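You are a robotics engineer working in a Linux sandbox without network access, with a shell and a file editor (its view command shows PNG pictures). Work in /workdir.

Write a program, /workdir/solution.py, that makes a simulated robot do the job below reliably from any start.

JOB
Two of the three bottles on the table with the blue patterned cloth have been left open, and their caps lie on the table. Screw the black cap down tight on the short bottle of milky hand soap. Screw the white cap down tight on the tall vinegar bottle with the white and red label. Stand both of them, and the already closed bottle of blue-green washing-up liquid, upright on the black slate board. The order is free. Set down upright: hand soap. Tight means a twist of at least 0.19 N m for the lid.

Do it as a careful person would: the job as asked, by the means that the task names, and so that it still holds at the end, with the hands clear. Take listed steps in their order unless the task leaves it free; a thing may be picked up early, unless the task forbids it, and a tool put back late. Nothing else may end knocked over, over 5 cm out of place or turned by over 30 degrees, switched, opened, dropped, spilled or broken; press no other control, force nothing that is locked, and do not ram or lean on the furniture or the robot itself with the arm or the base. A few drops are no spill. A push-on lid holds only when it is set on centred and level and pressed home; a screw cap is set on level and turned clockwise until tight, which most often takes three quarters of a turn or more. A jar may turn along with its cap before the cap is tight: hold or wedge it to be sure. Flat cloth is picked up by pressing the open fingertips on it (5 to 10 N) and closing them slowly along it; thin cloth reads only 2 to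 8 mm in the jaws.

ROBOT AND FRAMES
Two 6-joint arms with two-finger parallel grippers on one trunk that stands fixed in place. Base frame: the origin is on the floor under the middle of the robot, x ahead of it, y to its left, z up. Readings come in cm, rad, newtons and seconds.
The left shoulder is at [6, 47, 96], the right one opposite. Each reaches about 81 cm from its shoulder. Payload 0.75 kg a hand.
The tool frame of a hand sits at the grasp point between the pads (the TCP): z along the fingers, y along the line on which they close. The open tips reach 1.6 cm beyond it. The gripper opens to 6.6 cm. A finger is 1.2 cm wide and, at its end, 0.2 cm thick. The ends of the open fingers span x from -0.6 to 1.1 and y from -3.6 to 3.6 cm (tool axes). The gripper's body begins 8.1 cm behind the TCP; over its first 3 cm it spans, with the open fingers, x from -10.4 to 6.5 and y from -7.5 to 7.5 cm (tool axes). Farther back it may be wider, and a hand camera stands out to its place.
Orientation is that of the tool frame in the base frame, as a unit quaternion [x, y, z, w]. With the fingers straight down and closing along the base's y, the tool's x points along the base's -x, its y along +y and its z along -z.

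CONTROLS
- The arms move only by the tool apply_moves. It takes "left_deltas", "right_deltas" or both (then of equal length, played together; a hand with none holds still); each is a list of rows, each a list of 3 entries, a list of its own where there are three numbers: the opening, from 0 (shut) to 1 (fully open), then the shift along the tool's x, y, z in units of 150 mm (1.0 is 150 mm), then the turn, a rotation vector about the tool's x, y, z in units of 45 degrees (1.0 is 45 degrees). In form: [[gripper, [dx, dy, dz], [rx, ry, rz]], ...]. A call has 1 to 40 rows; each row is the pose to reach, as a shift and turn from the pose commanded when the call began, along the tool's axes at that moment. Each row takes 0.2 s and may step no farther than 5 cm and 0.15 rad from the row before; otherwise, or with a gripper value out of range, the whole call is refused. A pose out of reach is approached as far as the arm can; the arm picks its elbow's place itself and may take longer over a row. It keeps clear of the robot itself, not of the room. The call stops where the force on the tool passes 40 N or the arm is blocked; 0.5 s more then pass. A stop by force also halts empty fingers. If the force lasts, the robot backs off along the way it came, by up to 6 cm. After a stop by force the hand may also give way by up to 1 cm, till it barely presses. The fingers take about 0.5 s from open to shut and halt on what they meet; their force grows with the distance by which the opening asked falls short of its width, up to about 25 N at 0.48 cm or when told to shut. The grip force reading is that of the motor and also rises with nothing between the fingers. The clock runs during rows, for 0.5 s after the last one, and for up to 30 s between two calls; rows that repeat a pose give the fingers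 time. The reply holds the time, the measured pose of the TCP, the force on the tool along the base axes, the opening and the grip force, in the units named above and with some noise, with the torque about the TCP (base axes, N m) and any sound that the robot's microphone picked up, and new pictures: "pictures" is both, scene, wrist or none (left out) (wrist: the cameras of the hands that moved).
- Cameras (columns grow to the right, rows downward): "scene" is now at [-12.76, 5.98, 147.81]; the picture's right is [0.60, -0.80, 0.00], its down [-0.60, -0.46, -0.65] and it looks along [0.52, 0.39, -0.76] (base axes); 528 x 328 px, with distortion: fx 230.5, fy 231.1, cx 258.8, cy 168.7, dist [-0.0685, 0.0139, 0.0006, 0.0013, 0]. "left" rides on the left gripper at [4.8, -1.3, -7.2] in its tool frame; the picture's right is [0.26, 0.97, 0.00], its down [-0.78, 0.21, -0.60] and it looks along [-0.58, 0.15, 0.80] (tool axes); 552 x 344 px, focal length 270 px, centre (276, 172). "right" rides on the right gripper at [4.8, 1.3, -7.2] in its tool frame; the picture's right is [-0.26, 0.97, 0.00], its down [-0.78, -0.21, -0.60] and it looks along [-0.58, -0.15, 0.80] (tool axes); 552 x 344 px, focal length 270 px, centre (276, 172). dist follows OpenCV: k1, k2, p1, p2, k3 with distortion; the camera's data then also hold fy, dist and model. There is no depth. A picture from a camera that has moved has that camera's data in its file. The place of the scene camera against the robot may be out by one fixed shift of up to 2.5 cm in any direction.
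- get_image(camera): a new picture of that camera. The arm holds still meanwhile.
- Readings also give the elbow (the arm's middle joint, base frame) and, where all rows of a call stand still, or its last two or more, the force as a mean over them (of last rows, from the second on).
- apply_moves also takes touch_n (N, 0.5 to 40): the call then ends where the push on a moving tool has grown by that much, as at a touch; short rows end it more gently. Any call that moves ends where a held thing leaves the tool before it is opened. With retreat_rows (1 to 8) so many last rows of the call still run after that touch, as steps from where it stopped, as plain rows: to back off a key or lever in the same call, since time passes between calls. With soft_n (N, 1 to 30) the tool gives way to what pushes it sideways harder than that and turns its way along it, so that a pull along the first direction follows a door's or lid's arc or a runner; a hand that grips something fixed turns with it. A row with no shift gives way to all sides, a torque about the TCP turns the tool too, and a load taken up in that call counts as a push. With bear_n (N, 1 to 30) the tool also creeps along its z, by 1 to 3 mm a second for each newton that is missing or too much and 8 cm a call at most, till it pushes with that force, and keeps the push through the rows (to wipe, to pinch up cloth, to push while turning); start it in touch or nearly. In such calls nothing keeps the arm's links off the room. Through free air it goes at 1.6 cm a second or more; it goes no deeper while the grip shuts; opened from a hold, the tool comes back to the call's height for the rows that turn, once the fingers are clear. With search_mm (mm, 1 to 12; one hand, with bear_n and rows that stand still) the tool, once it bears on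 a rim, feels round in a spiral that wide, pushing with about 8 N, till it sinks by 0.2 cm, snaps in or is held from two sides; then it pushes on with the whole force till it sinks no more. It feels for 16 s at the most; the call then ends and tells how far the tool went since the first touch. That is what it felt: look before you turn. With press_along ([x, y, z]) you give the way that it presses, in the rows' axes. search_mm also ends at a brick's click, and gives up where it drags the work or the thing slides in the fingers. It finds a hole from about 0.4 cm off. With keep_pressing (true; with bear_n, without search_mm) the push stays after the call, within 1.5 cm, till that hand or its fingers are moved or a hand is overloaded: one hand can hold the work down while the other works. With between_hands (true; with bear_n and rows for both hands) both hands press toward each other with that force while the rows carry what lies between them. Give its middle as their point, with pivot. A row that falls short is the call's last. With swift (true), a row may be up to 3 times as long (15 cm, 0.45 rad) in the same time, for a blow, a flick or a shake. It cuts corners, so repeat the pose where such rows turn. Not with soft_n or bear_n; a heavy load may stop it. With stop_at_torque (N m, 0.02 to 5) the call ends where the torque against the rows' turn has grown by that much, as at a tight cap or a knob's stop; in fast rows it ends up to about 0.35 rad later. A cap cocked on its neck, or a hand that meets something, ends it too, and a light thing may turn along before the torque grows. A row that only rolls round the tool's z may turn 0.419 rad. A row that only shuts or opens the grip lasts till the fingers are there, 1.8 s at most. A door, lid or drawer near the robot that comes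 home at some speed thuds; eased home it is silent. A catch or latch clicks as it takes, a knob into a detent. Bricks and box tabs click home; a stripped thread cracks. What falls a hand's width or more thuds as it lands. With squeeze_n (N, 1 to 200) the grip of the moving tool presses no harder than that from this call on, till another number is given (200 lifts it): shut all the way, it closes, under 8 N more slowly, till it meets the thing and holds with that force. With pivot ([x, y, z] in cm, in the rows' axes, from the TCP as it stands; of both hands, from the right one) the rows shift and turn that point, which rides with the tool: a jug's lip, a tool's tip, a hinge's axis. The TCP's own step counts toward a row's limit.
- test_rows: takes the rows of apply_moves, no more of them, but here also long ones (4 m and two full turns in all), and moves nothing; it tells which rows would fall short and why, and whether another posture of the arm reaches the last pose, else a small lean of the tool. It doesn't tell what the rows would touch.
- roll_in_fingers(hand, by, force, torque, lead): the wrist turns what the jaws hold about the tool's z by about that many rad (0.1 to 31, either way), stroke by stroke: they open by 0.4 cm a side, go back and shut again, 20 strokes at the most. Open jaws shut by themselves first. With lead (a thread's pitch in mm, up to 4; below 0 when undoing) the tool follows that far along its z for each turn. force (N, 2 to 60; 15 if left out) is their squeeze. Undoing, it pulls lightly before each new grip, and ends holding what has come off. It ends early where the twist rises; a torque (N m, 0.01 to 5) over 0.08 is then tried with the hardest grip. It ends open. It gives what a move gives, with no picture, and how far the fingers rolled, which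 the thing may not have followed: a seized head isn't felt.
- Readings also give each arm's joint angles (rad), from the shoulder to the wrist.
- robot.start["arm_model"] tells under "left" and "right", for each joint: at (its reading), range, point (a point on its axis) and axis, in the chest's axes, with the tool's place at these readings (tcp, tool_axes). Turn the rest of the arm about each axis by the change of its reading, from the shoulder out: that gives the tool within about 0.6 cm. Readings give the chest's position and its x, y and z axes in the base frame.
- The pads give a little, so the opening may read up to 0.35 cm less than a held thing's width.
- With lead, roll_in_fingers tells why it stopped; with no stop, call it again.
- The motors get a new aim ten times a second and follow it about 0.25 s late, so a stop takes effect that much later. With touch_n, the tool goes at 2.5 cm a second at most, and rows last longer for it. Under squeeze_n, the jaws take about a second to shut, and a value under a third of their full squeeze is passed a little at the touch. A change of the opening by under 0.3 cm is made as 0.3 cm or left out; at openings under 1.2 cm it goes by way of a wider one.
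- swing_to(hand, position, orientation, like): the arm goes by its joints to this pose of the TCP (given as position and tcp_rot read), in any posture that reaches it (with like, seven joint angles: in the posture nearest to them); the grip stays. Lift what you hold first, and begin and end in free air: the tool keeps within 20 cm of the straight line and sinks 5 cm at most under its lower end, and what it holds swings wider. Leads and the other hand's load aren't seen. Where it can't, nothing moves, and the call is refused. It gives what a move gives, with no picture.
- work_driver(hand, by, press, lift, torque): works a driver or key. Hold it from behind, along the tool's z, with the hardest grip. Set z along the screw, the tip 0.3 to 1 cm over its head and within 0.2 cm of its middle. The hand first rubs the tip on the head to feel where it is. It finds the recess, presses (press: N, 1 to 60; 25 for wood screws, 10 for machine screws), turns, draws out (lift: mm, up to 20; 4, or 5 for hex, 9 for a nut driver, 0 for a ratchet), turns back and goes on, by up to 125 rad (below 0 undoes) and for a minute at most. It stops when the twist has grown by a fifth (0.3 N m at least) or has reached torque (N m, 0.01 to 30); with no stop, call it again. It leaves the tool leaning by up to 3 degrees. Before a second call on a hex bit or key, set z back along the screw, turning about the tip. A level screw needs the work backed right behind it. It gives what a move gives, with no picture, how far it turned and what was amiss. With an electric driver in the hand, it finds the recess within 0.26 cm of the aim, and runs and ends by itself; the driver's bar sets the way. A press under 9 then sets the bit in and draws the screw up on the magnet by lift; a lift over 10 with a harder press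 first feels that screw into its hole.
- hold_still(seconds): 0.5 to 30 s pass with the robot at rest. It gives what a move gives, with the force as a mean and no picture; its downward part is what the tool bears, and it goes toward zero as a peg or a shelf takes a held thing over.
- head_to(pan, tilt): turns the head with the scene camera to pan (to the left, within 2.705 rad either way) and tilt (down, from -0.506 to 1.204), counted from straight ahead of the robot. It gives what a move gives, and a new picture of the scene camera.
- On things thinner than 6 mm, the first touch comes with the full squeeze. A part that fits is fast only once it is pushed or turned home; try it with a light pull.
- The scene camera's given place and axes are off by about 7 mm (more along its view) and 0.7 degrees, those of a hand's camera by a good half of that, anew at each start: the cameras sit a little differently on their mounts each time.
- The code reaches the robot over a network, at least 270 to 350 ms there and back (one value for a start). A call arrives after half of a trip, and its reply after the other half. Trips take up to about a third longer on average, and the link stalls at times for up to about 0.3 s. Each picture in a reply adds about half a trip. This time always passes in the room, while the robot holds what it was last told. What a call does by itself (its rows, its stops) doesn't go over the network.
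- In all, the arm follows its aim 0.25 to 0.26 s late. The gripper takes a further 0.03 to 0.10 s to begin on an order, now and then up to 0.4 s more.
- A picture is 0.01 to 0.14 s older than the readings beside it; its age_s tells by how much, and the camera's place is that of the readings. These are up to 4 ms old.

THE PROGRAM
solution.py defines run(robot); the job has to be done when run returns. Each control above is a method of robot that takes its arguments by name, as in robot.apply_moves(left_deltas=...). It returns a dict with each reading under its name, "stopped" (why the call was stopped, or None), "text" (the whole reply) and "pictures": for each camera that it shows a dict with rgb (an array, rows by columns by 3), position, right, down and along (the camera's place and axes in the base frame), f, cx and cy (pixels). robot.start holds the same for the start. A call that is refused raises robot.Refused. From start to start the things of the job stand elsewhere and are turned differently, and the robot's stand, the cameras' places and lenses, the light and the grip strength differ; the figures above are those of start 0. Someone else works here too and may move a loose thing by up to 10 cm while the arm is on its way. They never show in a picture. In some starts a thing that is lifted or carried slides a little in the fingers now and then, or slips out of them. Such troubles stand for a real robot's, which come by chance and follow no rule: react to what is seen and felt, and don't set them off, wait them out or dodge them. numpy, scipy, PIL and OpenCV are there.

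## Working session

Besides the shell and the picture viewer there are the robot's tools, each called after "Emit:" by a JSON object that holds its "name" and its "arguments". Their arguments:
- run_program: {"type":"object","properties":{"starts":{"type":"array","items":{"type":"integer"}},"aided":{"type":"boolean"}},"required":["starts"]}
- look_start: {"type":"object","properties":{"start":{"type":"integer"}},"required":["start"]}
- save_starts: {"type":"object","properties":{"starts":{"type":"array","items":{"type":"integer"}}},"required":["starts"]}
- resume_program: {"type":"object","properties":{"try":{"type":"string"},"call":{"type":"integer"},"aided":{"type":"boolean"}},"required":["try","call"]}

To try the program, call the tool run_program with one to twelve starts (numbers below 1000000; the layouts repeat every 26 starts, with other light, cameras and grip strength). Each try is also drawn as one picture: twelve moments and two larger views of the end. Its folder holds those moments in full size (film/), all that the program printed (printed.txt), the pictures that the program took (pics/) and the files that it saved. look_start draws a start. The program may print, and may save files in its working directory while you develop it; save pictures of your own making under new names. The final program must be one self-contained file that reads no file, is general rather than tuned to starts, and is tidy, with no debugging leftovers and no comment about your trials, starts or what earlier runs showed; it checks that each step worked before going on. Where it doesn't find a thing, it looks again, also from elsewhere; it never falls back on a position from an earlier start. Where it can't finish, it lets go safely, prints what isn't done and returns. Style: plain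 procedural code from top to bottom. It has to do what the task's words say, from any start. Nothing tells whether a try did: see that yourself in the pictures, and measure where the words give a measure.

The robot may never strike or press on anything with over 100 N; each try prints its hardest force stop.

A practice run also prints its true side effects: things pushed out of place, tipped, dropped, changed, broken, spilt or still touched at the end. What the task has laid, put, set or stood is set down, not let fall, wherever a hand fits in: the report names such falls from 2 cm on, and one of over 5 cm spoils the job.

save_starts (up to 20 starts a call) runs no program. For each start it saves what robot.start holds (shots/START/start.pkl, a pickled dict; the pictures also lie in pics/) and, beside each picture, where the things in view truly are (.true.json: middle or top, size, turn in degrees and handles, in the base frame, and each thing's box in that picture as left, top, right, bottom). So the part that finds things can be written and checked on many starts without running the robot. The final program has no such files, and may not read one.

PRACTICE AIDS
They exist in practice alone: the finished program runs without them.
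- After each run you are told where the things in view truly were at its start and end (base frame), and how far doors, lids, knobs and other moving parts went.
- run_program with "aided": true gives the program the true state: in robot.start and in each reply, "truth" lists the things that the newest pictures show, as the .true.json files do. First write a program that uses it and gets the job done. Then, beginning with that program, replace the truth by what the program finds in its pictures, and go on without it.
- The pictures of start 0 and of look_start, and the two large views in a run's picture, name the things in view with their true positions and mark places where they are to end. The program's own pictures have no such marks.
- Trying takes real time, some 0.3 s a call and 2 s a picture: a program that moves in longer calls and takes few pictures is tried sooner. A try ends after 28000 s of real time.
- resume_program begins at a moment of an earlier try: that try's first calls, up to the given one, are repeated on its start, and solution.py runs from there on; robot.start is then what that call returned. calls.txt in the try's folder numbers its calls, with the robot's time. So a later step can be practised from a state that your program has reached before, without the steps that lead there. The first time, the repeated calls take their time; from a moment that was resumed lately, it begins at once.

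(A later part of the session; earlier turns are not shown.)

```bash
cd /workdir/dev; ls -la; cat build.sh; wc -l p*.py devhook.py; cat p0_head.py p1_kin.py
```

```text
total 49412
drwxr-xr-x 2 agent agent     4096 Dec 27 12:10 .
drwxr-xr-x 8 agent agent     4096 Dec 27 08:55 ..
-rw-r--r-- 1 agent agent  6082943 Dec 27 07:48 G.pkl
-rw-r--r-- 1 agent agent 44216751 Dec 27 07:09 V.pkl
-rwxr-xr-x 1 agent agent      183 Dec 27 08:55 build.sh
-rw-r--r-- 1 agent agent     1127 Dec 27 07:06 chk1.py
-rw-r--r-- 1 agent agent     3303 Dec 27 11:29 devhook.py
-rw-r--r-- 1 agent agent     1452 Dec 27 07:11 fitj.py
-rw-r--r-- 1 agent agent     2300 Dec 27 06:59 kin.py
-rw-r--r-- 1 agent agent     2864 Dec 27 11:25 offl.py
-rw-r--r-- 1 agent agent     1313 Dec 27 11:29 p0_head.py
-rw-r--r-- 1 agent agent     5134 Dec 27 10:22 p1_kin.py
-rw-r--r-- 1 agent agent     4681 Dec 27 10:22 p2_motion.py
-rw-r--r-- 1 agent agent     8855 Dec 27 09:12 p3_vision.py
-rw-r--r-- 1 agent agent     9613 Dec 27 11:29 p4_detect.py
-rw-r--r-- 1 agent agent    15176 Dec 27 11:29 p5_plan.py
-rw-r--r-- 1 agent agent    17447 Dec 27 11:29 p6_act.py
-rw-r--r-- 1 agent agent     1216 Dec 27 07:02 probe1.py
-rw-r--r-- 1 agent agent      523 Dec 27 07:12 probe2.py
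-rw-r--r-- 1 agent agent      550 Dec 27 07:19 probe3.py
-rw-r--r-- 1 agent agent      876 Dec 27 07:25 probe4.py
-rw-r--r-- 1 agent agent      891 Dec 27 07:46 probe5.py
-rw-r--r-- 1 agent agent     1046 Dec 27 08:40 probe6.py
-rw-r--r-- 1 agent agent     1254 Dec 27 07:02 probelib.py
-rw-r--r-- 1 agent agent     3047 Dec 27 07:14 probelib2.py
-rw-r--r-- 1 agent agent      807 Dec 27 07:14 showlog.py
-rw-r--r-- 1 agent agent     4818 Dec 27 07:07 slam0.py
-rw-r--r-- 1 agent agent      463 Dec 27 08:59 sv.py
-rw-r--r-- 1 agent agent      553 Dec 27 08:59 t_b.py
-rw-r--r-- 1 agent agent     1369 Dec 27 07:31 t_cal.py
-rw-r--r-- 1 agent agent      121 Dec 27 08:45 t_cloth.py
-rw-r--r-- 1 agent agent     1084 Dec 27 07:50 t_col.py
-rw-r--r-- 1 agent agent     1348 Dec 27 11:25 t_col2.py
-rw-r--r-- 1 agent agent     1521 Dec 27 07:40 t_crop.py
-rw-r--r-- 1 agent agent     2122 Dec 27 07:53 t_det.py
-rw-r--r-- 1 agent agent     1098 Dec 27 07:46 t_grip.py
-rw-r--r-- 1 agent agent      671 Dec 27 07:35 t_lay.py
-rw-r--r-- 1 agent agent     1801 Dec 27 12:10 t_model.py
-rw-r--r-- 1 agent agent      604 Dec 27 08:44 t_n.py
-rw-r--r-- 1 agent agent     1074 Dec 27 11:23 t_near.py
-rw-r--r-- 1 agent agent      809 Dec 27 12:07 t_ov.py
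-rw-r--r-- 1 agent agent     1045 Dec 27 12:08 t_pairs.py
-rw-r--r-- 1 agent agent     2362 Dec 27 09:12 t_plan.py
-rw-r--r-- 1 agent agent      710 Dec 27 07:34 t_plate.py
-rw-r--r-- 1 agent agent     1084 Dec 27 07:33 t_prof.py
-rw-r--r-- 1 agent agent      448 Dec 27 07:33 t_prof0.py
-rw-r--r-- 1 agent agent      300 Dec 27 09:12 t_r.py
-rw-r--r-- 1 agent agent     1477 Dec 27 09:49 t_ring.py
-rw-r--r-- 1 agent agent     2121 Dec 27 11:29 t_surv.py
-rw-r--r-- 1 agent agent      387 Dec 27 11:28 t_vp.py
-rw-r--r-- 1 agent agent      504 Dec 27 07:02 tile.py
-rw-r--r-- 1 agent agent      903 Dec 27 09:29 x_hold.py
-rw-r--r-- 1 agent agent      666 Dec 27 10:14 x_lib.py
-rw-r--r-- 1 agent agent      691 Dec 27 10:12 x_screw.py
-rw-r--r-- 1 agent agent      926 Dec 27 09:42 x_search.py
-rw-r--r-- 1 agent agent      967 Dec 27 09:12 x_servo.py
-rw-r--r-- 1 agent agent     1131 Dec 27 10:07 x_set.py
#!/bin/sh
cd /workdir/dev; cat p0_head.py p1_kin.py p2_motion.py p3_vision.py p4_detect.py p5_plan.py p6_act.py devhook.py "$@" > ../solution.py; python3 -m py_compile ../solution.py
   34 p0_head.py
  126 p1_kin.py
  110 p2_motion.py
  188 p3_vision.py
  200 p4_detect.py
  329 p5_plan.py
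  444 p6_act.py
   21 probe1.py
   13 probe2.py
   11 probe3.py
   18 probe4.py
   18 probe5.py
   18 probe6.py
   28 probelib.py
   55 probelib2.py
   62 devhook.py
 1675 total
"""Cap two open bottles and stand all three bottles on the slate board.

Lengths are in cm and angles in rad. The hand cameras are located against the pattern of the
table cloth, which calibrates the joints; all later poses are true poses in the base frame.
"""
import cv2
import numpy as np
from scipy import ndimage, sparse, spatial
from scipy.sparse import csgraph
from scipy.spatial.transform import Rotation

HANDS = ("left", "right")
SIDE = {"left": 1, "right": -1}
OTHER = {"left": "right", "right": "left"}
DOWN = np.pi / 2
UP = np.array([0.0, 0.0, 1.0])
TABLE = 74.9
CLOTH_WIDTH = 80
OPEN = 6.6
ATTEMPTS = 3

state = {}
arms = {}
things = {}

# Corners of a finger in the tool's axes, from its inner face outward, with a small margin.
FINGER = np.array([[x, y, z] for x, z, out in ((-0.8, 1.9, 0.5), (0.8, 1.9, 0.5), (-0.9, -1.0, 2.0),
                                              (-2.2, -5.0, 3.5), (2.2, -3.0, 3.5))
                   for y in (-0.2, out)])
# Joint offsets, sag per N m, and the shift and turn of a hand's camera on its mount.
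CALIBRATION_SPREAD = np.r_[[0.03] * 3, [0.08] * 3, [0.006] * 4, [0.4] * 3, [0.006] * 3]
SLACK = np.r_[[0.06] * 3, [0.002] * 3]
# How far the aim of each joint has to lead it before it moves.
FRICTION = np.array([0.0015, 0.015, 0.003, 0.001, 0.003, 0.0005])


# ---------------------------------------------------------------- kinematics

def turn(axis, angle):
    """Rotation matrices about one coordinate axis."""
    angle = np.asarray(angle, float)
    i, j = (axis + 1) % 3, (axis + 2) % 3
    m = np.zeros(angle.shape + (3, 3))
    m[..., axis, axis] = 1
    m[..., i, i] = m[..., j, j] = np.cos(angle)
    m[..., j, i] = np.sin(angle)
    m[..., i, j] = -m[..., j, i]
    return m


def rot_exp(vector):
    return Rotation.from_rotvec(vector).as_matrix()


def rot_log(matrix):
    return Rotation.from_matrix(matrix).as_rotvec()


def slopes(function, size, step=1e-4):
    value = function(np.zeros(size))
    return value, np.stack([(function(step * e) - value) / step for e in np.eye(size)], -1)


def tool_axes(yaw, pitch, roll=0.0):
    """Fingers pointing along yaw and down by pitch; a roll of pi puts the camera on top."""
    return turn(2, yaw) @ turn(1, DOWN + np.asarray(pitch)) @ turn(2, roll)


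def set_up_arm(hand, start):
    model = start["arm_model"][hand]
    points = np.array(model["point"]) + start["chest position"]
    shoulder, elbow, wrist = points[1], points[3], points[5]
    at = model["at"]
    radial = np.array([np.cos(at[0]), -SIDE[hand] * np.sin(at[0]), 0.0])
    upper = elbow - shoulder
    limits = np.delete(np.array(model["range"]), 2, axis=0)
    arms[hand] = {
        "shoulder": shoulder,
        "links": (np.linalg.norm(upper), np.linalg.norm(wrist - elbow),
                  np.linalg.norm(np.array(model["tcp"]) - model["point"][5])),
        "crank": np.arctan2(upper @ radial, upper[2]) - at[1],
        "low": limits[:, 0], "high": limits[:, 1],
        "calibration": np.zeros(16), "lead": np.zeros(6), "grip": 1.0, "load": None,
    }
    tcp, tool = tool_pose(hand)
    place, axes = given_pose(start["pictures"][hand])
    arms[hand]["mount"] = tool.T @ (place - tcp), tool.T @ axes


def forward(hand, q):
    """TCP, tool axes, elbow and wrist for joint angles q (..., 6)."""
    arm, sign = arms[hand], -SIDE[hand]
    upper, fore, tool = arm["links"]
    waist = turn(2, sign * q[..., 0])
    elbow = arm["shoulder"] + upper * (waist @ turn(1, q[..., 1] + arm["crank"]))[..., 2]
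    forearm = waist @ turn(1, q[..., 1] + q[..., 2])
    wrist = elbow + fore * forearm[..., 2]
    axes = forearm @ turn(2, sign * q[..., 3]) @ turn(1, q[..., 4]) @ turn(2, sign * q[..., 5])
    return wrist + tool * axes[..., 2], axes, elbow, wrist


def inverse(hand, position, axes):
    """Joint angles, elbow up and wrist bent forward; NaN where the pose is out of reach."""
    arm, sign = arms[hand], -SIDE[hand]
    upper, fore, tool = arm["links"]
    w = np.asarray(position, float) - tool * axes[..., 2] - arm["shoulder"]
    waist = np.arctan2(w[..., 1], w[..., 0])
    cosine = ((w ** 2).sum(-1) - upper ** 2 - fore ** 2) / (2 * upper * fore)
    bend = np.arccos(np.where(np.abs(cosine) < 1, cosine, np.nan))
    lean = (np.arctan2(np.hypot(w[..., 0], w[..., 1]), w[..., 2])
            - np.arctan2(fore * np.sin(bend), upper + fore * np.cos(bend)))
    m = np.swapaxes(turn(2, waist) @ turn(1, lean + bend), -1, -2) @ axes
    return np.stack([sign * waist, lean - arm["crank"], bend + arm["crank"],
                     sign * np.arctan2(m[..., 1, 2], m[..., 0, 2]),
                     np.arccos(np.clip(m[..., 2, 2], -1, 1)),
                     sign * np.arctan2(m[..., 2, 1], -m[..., 2, 0])], -1)


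def joint_error(hand, q, calibration):
    """True minus read joint angles: fixed offsets, and sag under the arm's own weight."""
    tcp, axes, elbow, wrist = forward(hand, q)
    shoulder = arms[hand]["shoulder"]
    masses = [(shoulder + elbow) / 2, (elbow + wrist) / 2, (wrist + tcp) / 2]
    waist = turn(2, -SIDE[hand] * q[..., 0])
    forearm = waist @ turn(1, q[..., 1] + q[..., 2])
    hinges = [(shoulder, waist[..., 1], 0), (elbow, waist[..., 1], 1),
              (wrist, -SIDE[hand] * forearm[..., 2], 2),
              (wrist, (forearm @ turn(2, -SIDE[hand] * q[..., 3]))[..., 1], 2)]
    error = np.zeros(q.shape) + calibration[:6]
    for k, (origin, axis, first) in enumerate(hinges):
        torque = 0.09 * (np.cross(sum(m - origin for m in masses[first:]), -UP) * axis).sum(-1)
        error[..., k + 1] += calibration[6 + k] * torque
    return error


def given_pose(picture):
    axes = np.array([picture["right"], picture["down"], picture["along"]], float).T
    return np.array(picture["position"], float), Rotation.from_matrix(axes).as_matrix()


def read_joints(hand):
    """The joint readings, refined by the finer reading of the TCP's position."""
    q = np.delete(state["reply"][hand + "_joint angles"], 2)
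    position, slope = slopes(lambda step: forward(hand, q + step)[0], 6)
    return q + np.linalg.pinv(slope, 0.02) @ (state["reply"][hand + "_position"] - position)


def joints(hand):
    """The true joint angles."""
    q = read_joints(hand)
    return q + joint_error(hand, q, arms[hand]["calibration"])


def tool_pose(hand):
    """The true pose of the TCP."""
    return forward(hand, joints(hand))[:2]


def finger_gap(hand):
    return state["reply"][hand + "_finger_gap"]
```

```bash
cd /workdir/dev; cat p2_motion.py p3_vision.py
```

```text
# ---------------------------------------------------------------- motion

def call(control, **arguments):
    reply = getattr(state["robot"], control)(**arguments)
    if "left_position" in reply:
        state["reply"] = reply
    return reply


def apply_rows(hand, shifts, turns, **options):
    """One apply_moves call with shifts (cm) and turns (rad) in the tool's axes; True if not stopped."""
    rows = [[arms[hand]["grip"], (s / 15.0).tolist(), (t / (np.pi / 4)).tolist()]
            for s, t in zip(shifts, turns)]
    stopped = call("apply_moves", **{hand + "_deltas": rows}, **options)["stopped"]
    if stopped:
        arms[hand]["lead"] = np.zeros(6)
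    load = arms[hand]["load"]
    if load and finger_gap(hand) < 0.6:
        arms[hand]["load"] = None
        raise RuntimeError(f"the {load} has slipped out of the {hand} hand")
    return not stopped


def stand(hand, rows=1, **options):
    return apply_rows(hand, np.zeros((rows, 3)), np.zeros((rows, 3)), **options)


def set_grip(hand, opening, rows=1):
    """Open the fingers to so many cm, or shut them with 0; returns the gap that is left."""
    arms[hand]["grip"] = min(opening / OPEN, 1.0)
    stand(hand, rows)
    return finger_gap(hand)


def send(hand, path, **options):
    """Rows through joint angles as the motors count them, each aim leading by the friction."""
    arm, here = arms[hand], read_joints(hand)
    origin, frame = forward(hand, here + arm["lead"])[:2]
    aims = []
    for q, change in zip(path, np.diff(path, axis=0, prepend=here[None])):
        arm["lead"] = np.clip(arm["lead"] + np.clip(12 * change, -FRICTION, FRICTION), -FRICTION, FRICTION)
        aims.append(q + arm["lead"])
    positions, axes = forward(hand, np.array(aims))[:2]
    return apply_rows(hand, (positions - origin) @ frame, rot_log(frame.T @ axes), **options)


def spaced(hand, path, step):
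    """Resample a path of joint angles into rows of at most step cm, eased at both ends."""
    knots = np.arange(len(path))
    fine = np.linspace(0, knots[-1], 30 * len(path))
    q = np.stack([np.interp(fine, knots, column) for column in path.T], -1)
    positions, axes = forward(hand, q)[:2]
    angles = np.linalg.norm(rot_log(np.swapaxes(axes[:-1], 1, 2) @ axes[1:]), axis=1)
    lengths = np.maximum(np.linalg.norm(np.diff(positions, axis=0), axis=1) / step, angles / 0.115)
    along = np.r_[0, np.cumsum(lengths + 1e-9)]
    weights = np.ones(int(along[-1]) + 2)
    weights[[0, -1]] = 0.5
    marks = np.cumsum(weights) / weights.sum() * along[-1]
    return np.stack([np.interp(marks, along, column) for column in q.T], -1)


def follow(hand, path, step=3.5, **options):
    """Move through true joint angles; after a stop by force, go on slowly from there."""
    path = np.atleast_2d(path)
    path = path - joint_error(hand, path, arms[hand]["calibration"])
    for _ in range(3):
        path = spaced(hand, np.vstack([read_joints(hand), path]), step)
        while len(path) and send(hand, path[:40], **options):
            path = path[40:]
        if not len(path):
            return
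        stand(hand, 2)
        path = path[np.abs(path[:40] - read_joints(hand)).max(1).argmin():]
        step = min(step, 1.0)
    raise RuntimeError(f"the {hand} arm is held up on its way")


def settle(hand, q, tolerance):
    """Repeat a small move until the TCP has come within the tolerance (of x and y, and of z)."""
    aim = q - joint_error(hand, q, arms[hand]["calibration"])
    for _ in range(5):
        error = forward(hand, q)[0] - tool_pose(hand)[0]
        if np.hypot(*error[:2]) < tolerance[0] and abs(error[2]) < tolerance[1]:
            return
        here = read_joints(hand)
        change = np.where(np.abs(aim - here) < 0.0007, 0, aim - here)
        if np.abs(change).max() > 0.06:
            follow(hand, q, 1.0)
        else:
            send(hand, here + np.outer([0.5, 1], change))


def slide(hand, position, axes, step=1.5, tolerance=None):
    """Move the TCP straight to a pose near by."""
    begin = tool_pose(hand)[0]
    path = inverse(hand, np.linspace(begin, position, 6)[1:], np.tile(axes, (5, 1, 1)))
    if not np.abs(np.diff(path, axis=0, prepend=joints(hand)[None])).max() < 1.0:
        raise RuntimeError(f"the {hand} arm does not reach that far")
    follow(hand, path, step)
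    if tolerance:
        settle(hand, path[-1], tolerance)


def descend(hand, position, axes, heights):
    """Come down on a point in steps: no joint turns back, so each step can make up for the last."""
    for height in heights:
        follow(hand, inverse(hand, position + height * UP, axes), 0.7)
    note('  descended', tool_pose(hand)[0] - position - height * UP)


# ---------------------------------------------------------------- cameras and calibration

def new_view(reply, camera):
    """A picture with its camera's pose, and a mask that leaves out the fingers."""
    picture = reply["pictures"][camera]
    lens = np.array([[picture["f"], 0, picture["cx"] - 0.5],
                     [0, picture.get("fy", picture["f"]), picture["cy"] - 0.5], [0, 0, 1.0]])
    rgb = np.ascontiguousarray(picture["rgb"], np.uint8)
    mask = np.full(rgb.shape[:2], 255, np.uint8)
    if picture.get("dist") is not None:
        rgb, mask = (cv2.undistort(a, lens, np.array(picture["dist"])) for a in (rgb, mask))
    view = {"camera": camera, "rgb": rgb, "mask": mask, "lens": lens}
    if camera == "scene":
        view["t"], view["R"] = given_pose(picture)
        return view
    view["q"] = read_joints(camera)
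    view["t"], view["R"] = camera_pose(view, arms[camera]["calibration"])
    tcp, tool = tool_pose(camera)
    for side in (-1, 1):
        corners = (FINGER + [0, finger_gap(camera) / 2, 0]) * [1, side, 1]
        pixels = np.clip(project(view, tcp + corners @ tool.T), -3000, 3000)
        cv2.fillConvexPoly(mask, cv2.convexHull(pixels.astype(np.int32)), 0)
    if not arms[camera]["calibration"].any():
        view["mask"] = cv2.erode(mask, np.ones((21, 21)))
    return view


def camera_pose(view, calibration):
    """Where a hand's camera is by the arm's calibrated model."""
    hand, q = view["camera"], view["q"]
    tcp, tool = forward(hand, q + joint_error(hand, q, calibration))[:2]
    place, axes = arms[hand]["mount"]
    return tcp + tool @ (place + calibration[10:13]), tool @ rot_exp(calibration[13:]) @ axes


def project(view, points):
    c = (np.asarray(points, float) - view["t"]) @ view["R"] @ view["lens"].T
    return c[..., :2] / np.maximum(c[..., 2:], 1e-3)


def unproject(view, pixels, z):
    rays = np.c_[pixels, np.ones(len(pixels))] @ np.linalg.inv(view["lens"]).T @ view["R"].T
    return view["t"] + rays * ((z - view["t"][2]) / rays[:, 2:])


def nudged(view, step):
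    return {**view, "t": view["t"] + step[:3], "R": rot_exp(step[3:]) @ view["R"]}


def from_above(view, image, z, box, pitch):
    """The picture as it lies on the level plane at z: columns run along x, rows along y."""
    x0, x1, y0, y1 = box
    plane = np.c_[[pitch, 0, 0], [0, pitch, 0], [x0, y0, z] - view["t"]]
    size = int((x1 - x0) / pitch) + 1, int((y1 - y0) / pitch) + 1
    homography = view["lens"] @ view["R"].T @ plane
    flags = cv2.INTER_LINEAR | cv2.WARP_INVERSE_MAP
    seen = cv2.warpPerspective(view["mask"], homography, size, flags=flags) == 255
    x, y = np.meshgrid(x0 + pitch * np.arange(size[0]) - view["t"][0],
                       y0 + pitch * np.arange(size[1]) - view["t"][1], sparse=True)
    height = view["t"][2] - z
    seen &= x * view["R"][0, 2] + y * view["R"][1, 2] > height * view["R"][2, 2]
    seen &= np.hypot(x, y) < 2.4 * height
    return cv2.warpPerspective(image, homography, size, flags=flags), seen


def cloth_box():
    return 18.0, 90.0, state["middle"] - CLOTH_WIDTH / 2 - 2, state["middle"] + CLOTH_WIDTH / 2 + 2


def cloth_pattern(view, pitch):
    """The cloth's pattern from above, with light and shade evened out."""
    grey = cv2.cvtColor(view["rgb"], cv2.COLOR_RGB2GRAY).astype(np.float32)
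    blur = 0.3 * pitch * view["lens"][0, 0] / (view["t"][2] - state["table"])
    grey, seen = from_above(view, cv2.GaussianBlur(grey, (0, 0), blur), state["table"], cloth_box(), pitch)
    weight = seen.astype(np.float32)

    def smooth(image, sigma):
        return (cv2.GaussianBlur(image * weight, (0, 0), sigma)
                / (cv2.GaussianBlur(weight, (0, 0), sigma) + 1e-4))

    grey = np.log(grey + 10)
    detail = smooth(grey, 0.7) - smooth(grey, 0.9 / pitch)
    return detail / np.sqrt(smooth(detail ** 2, 1.2 / pitch) + 0.02 ** 2) * weight, seen


def cloth_marks(view):
    """Pixels and descriptors of the marks in the cloth's pattern."""
    pitch = 0.14
    pattern, seen = cloth_pattern(view, pitch)
    image = np.clip(128 + 45 * pattern, 0, 255).astype(np.uint8)
    sift = cv2.SIFT_create(1800)
    found = sift.detect(image, cv2.erode(seen.astype(np.uint8), np.ones((9, 9))))
    found = [cv2.KeyPoint(*k.pt, k.size, 0, k.response, k.octave)
             for k in {k.pt: k for k in found}.values()]
    if not found:
        return np.zeros((0, 2)), np.zeros((0, 128), np.float32)
    found, descriptors = sift.compute(image, found)
    places = (np.array([k.pt for k in found]) - 0.25) * pitch + cloth_box()[::2]
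    return project(view, np.c_[places, np.full(len(places), state["table"])]), descriptors


def match_marks(places_a, looks_a, places_b, looks_b, reach):
    """Index pairs of marks that look alike, lie within reach and agree on one plane."""
    none = np.zeros(0, int), np.zeros(0, int)
    if min(len(places_a), len(places_b)) < 15:
        return none
    unlike = (looks_a ** 2).sum(1)[:, None] + (looks_b ** 2).sum(1) - 2 * looks_a @ looks_b.T
    a, b = places_a[:, :2].astype(np.float32), places_b[:, :2].astype(np.float32)
    unlike[(a ** 2).sum(1)[:, None] + (b ** 2).sum(1) - 2 * a @ b.T > reach ** 2] = np.inf
    j = unlike.argmin(1)
    i = np.nonzero((unlike.argmin(0)[j] == np.arange(len(j))) & (unlike.min(1) < 260 ** 2))[0]
    if len(i) < 15:
        return none
    agree = cv2.findHomography(a[i], b[j[i]], cv2.RANSAC, 0.25, maxIters=3000)[1]
    i = i[agree[:, 0] > 0] if agree is not None else i[:0]
    return (i, j[i]) if len(i) >= 15 else none


def adjust(views, pairs):
    """Fit both arms' calibrations, the table's height and each view's small slack to the matches."""
    spread = np.r_[np.tile(CALIBRATION_SPREAD, 2), 1.0, np.tile(SLACK, len(views))]
    x = np.zeros(len(spread))

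    def posed(k, step=np.zeros(23)):
        view = views[k]
        own = x[columns[k]] + step
        t, axes = camera_pose(view, own[:16])
        return nudged({**view, "t": t - own[16] * UP, "R": axes}, own[17:])

    def transfer(a, b, pixels_a, pixels_b):
        return np.r_[project(b, unproject(a, pixels_a, TABLE)) - pixels_b,
                     project(a, unproject(b, pixels_b, TABLE)) - pixels_a].ravel()

    def offset(moved, view):
        return np.r_[moved["t"] - view["t"], rot_log(moved["R"] @ view["R"].T)]

    columns = [np.r_[16 * HANDS.index(v["camera"]) + np.arange(16), 32, 33 + 6 * k + np.arange(6)]
               for k, v in enumerate(views)]
    for width in (50, 10, 3, 1.5, 1, 1, 1):
        now = [posed(k) for k in range(len(views))]
        chain = np.zeros((len(views), 6, len(x)))
        for k, view in enumerate(now):
            chain[k][:, columns[k]] = slopes(lambda s: offset(posed(k, s), view), 23)[1]
        normal, pull = np.diag(spread ** -2.0), -x / spread ** 2
        for (i, j), pixels in pairs.items():
            error, slope = slopes(
                lambda s: transfer(nudged(now[i], s[:6]), nudged(now[j], s[6:]), *pixels), 12)
            weighted = slope.T / (1 + (error / width) ** 2) / width ** 2
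            link = np.vstack(chain[[i, j]])
            normal += link.T @ (weighted @ slope) @ link
            pull -= link.T @ (weighted @ error)
        x += np.linalg.solve(normal, pull)
    state["table"] = TABLE + x[32]
    for k, view in enumerate(views):
        fitted = posed(k)
        view.update(t=fitted["t"] + x[32] * UP, R=fitted["R"])
    for k, hand in enumerate(HANDS):
        arms[hand]["calibration"] = x[16 * k:16 * k + 16]
    state['dbg']=(x,np.sqrt(np.diag(np.linalg.inv(normal))))


def calibrate(views):
    """Calibrate from overlapping views and keep the cloth's marks as a map. True if it held."""
    for reach in (12.0, 1.5):
        marks = [cloth_marks(view) for view in views]
        places = [unproject(v, m[0], state["table"]) for v, m in zip(views, marks)]
        pairs, shared = {}, [np.zeros(len(p), bool) for p in places]
        for a in range(len(views)):
            for b in range(a):
                i, j = match_marks(places[a], marks[a][1], places[b], marks[b][1], reach)
                if len(i):
                    pairs[a, b] = marks[a][0][i], marks[b][0][j]
                    shared[a][i] = shared[b][j] = True
        adjust(views, pairs)
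    state['dbg2']=[int(s.sum()) for s in shared]
    return all(sum(s.sum() > 40 for v, s in zip(views, shared) if v["camera"] == hand) >= 4
               for hand in HANDS)


def find_cloth(view):
    """The y of the blue cloth's middle in the scene camera's picture, or None."""
    rgb, seen = from_above(view, view["rgb"], TABLE, (25, 80, -90, 90), 1.0)
    rgb = cv2.blur(rgb, (3, 3)).astype(float) + 5
    blue = (seen & (rgb[..., 0] < 0.7 * rgb[..., 1:].mean(-1))).mean(1)
    shares = ndimage.uniform_filter1d(blue, CLOTH_WIDTH, mode="constant")
    return shares.argmax() - 90.0 if shares.max() > 0.35 else None
```

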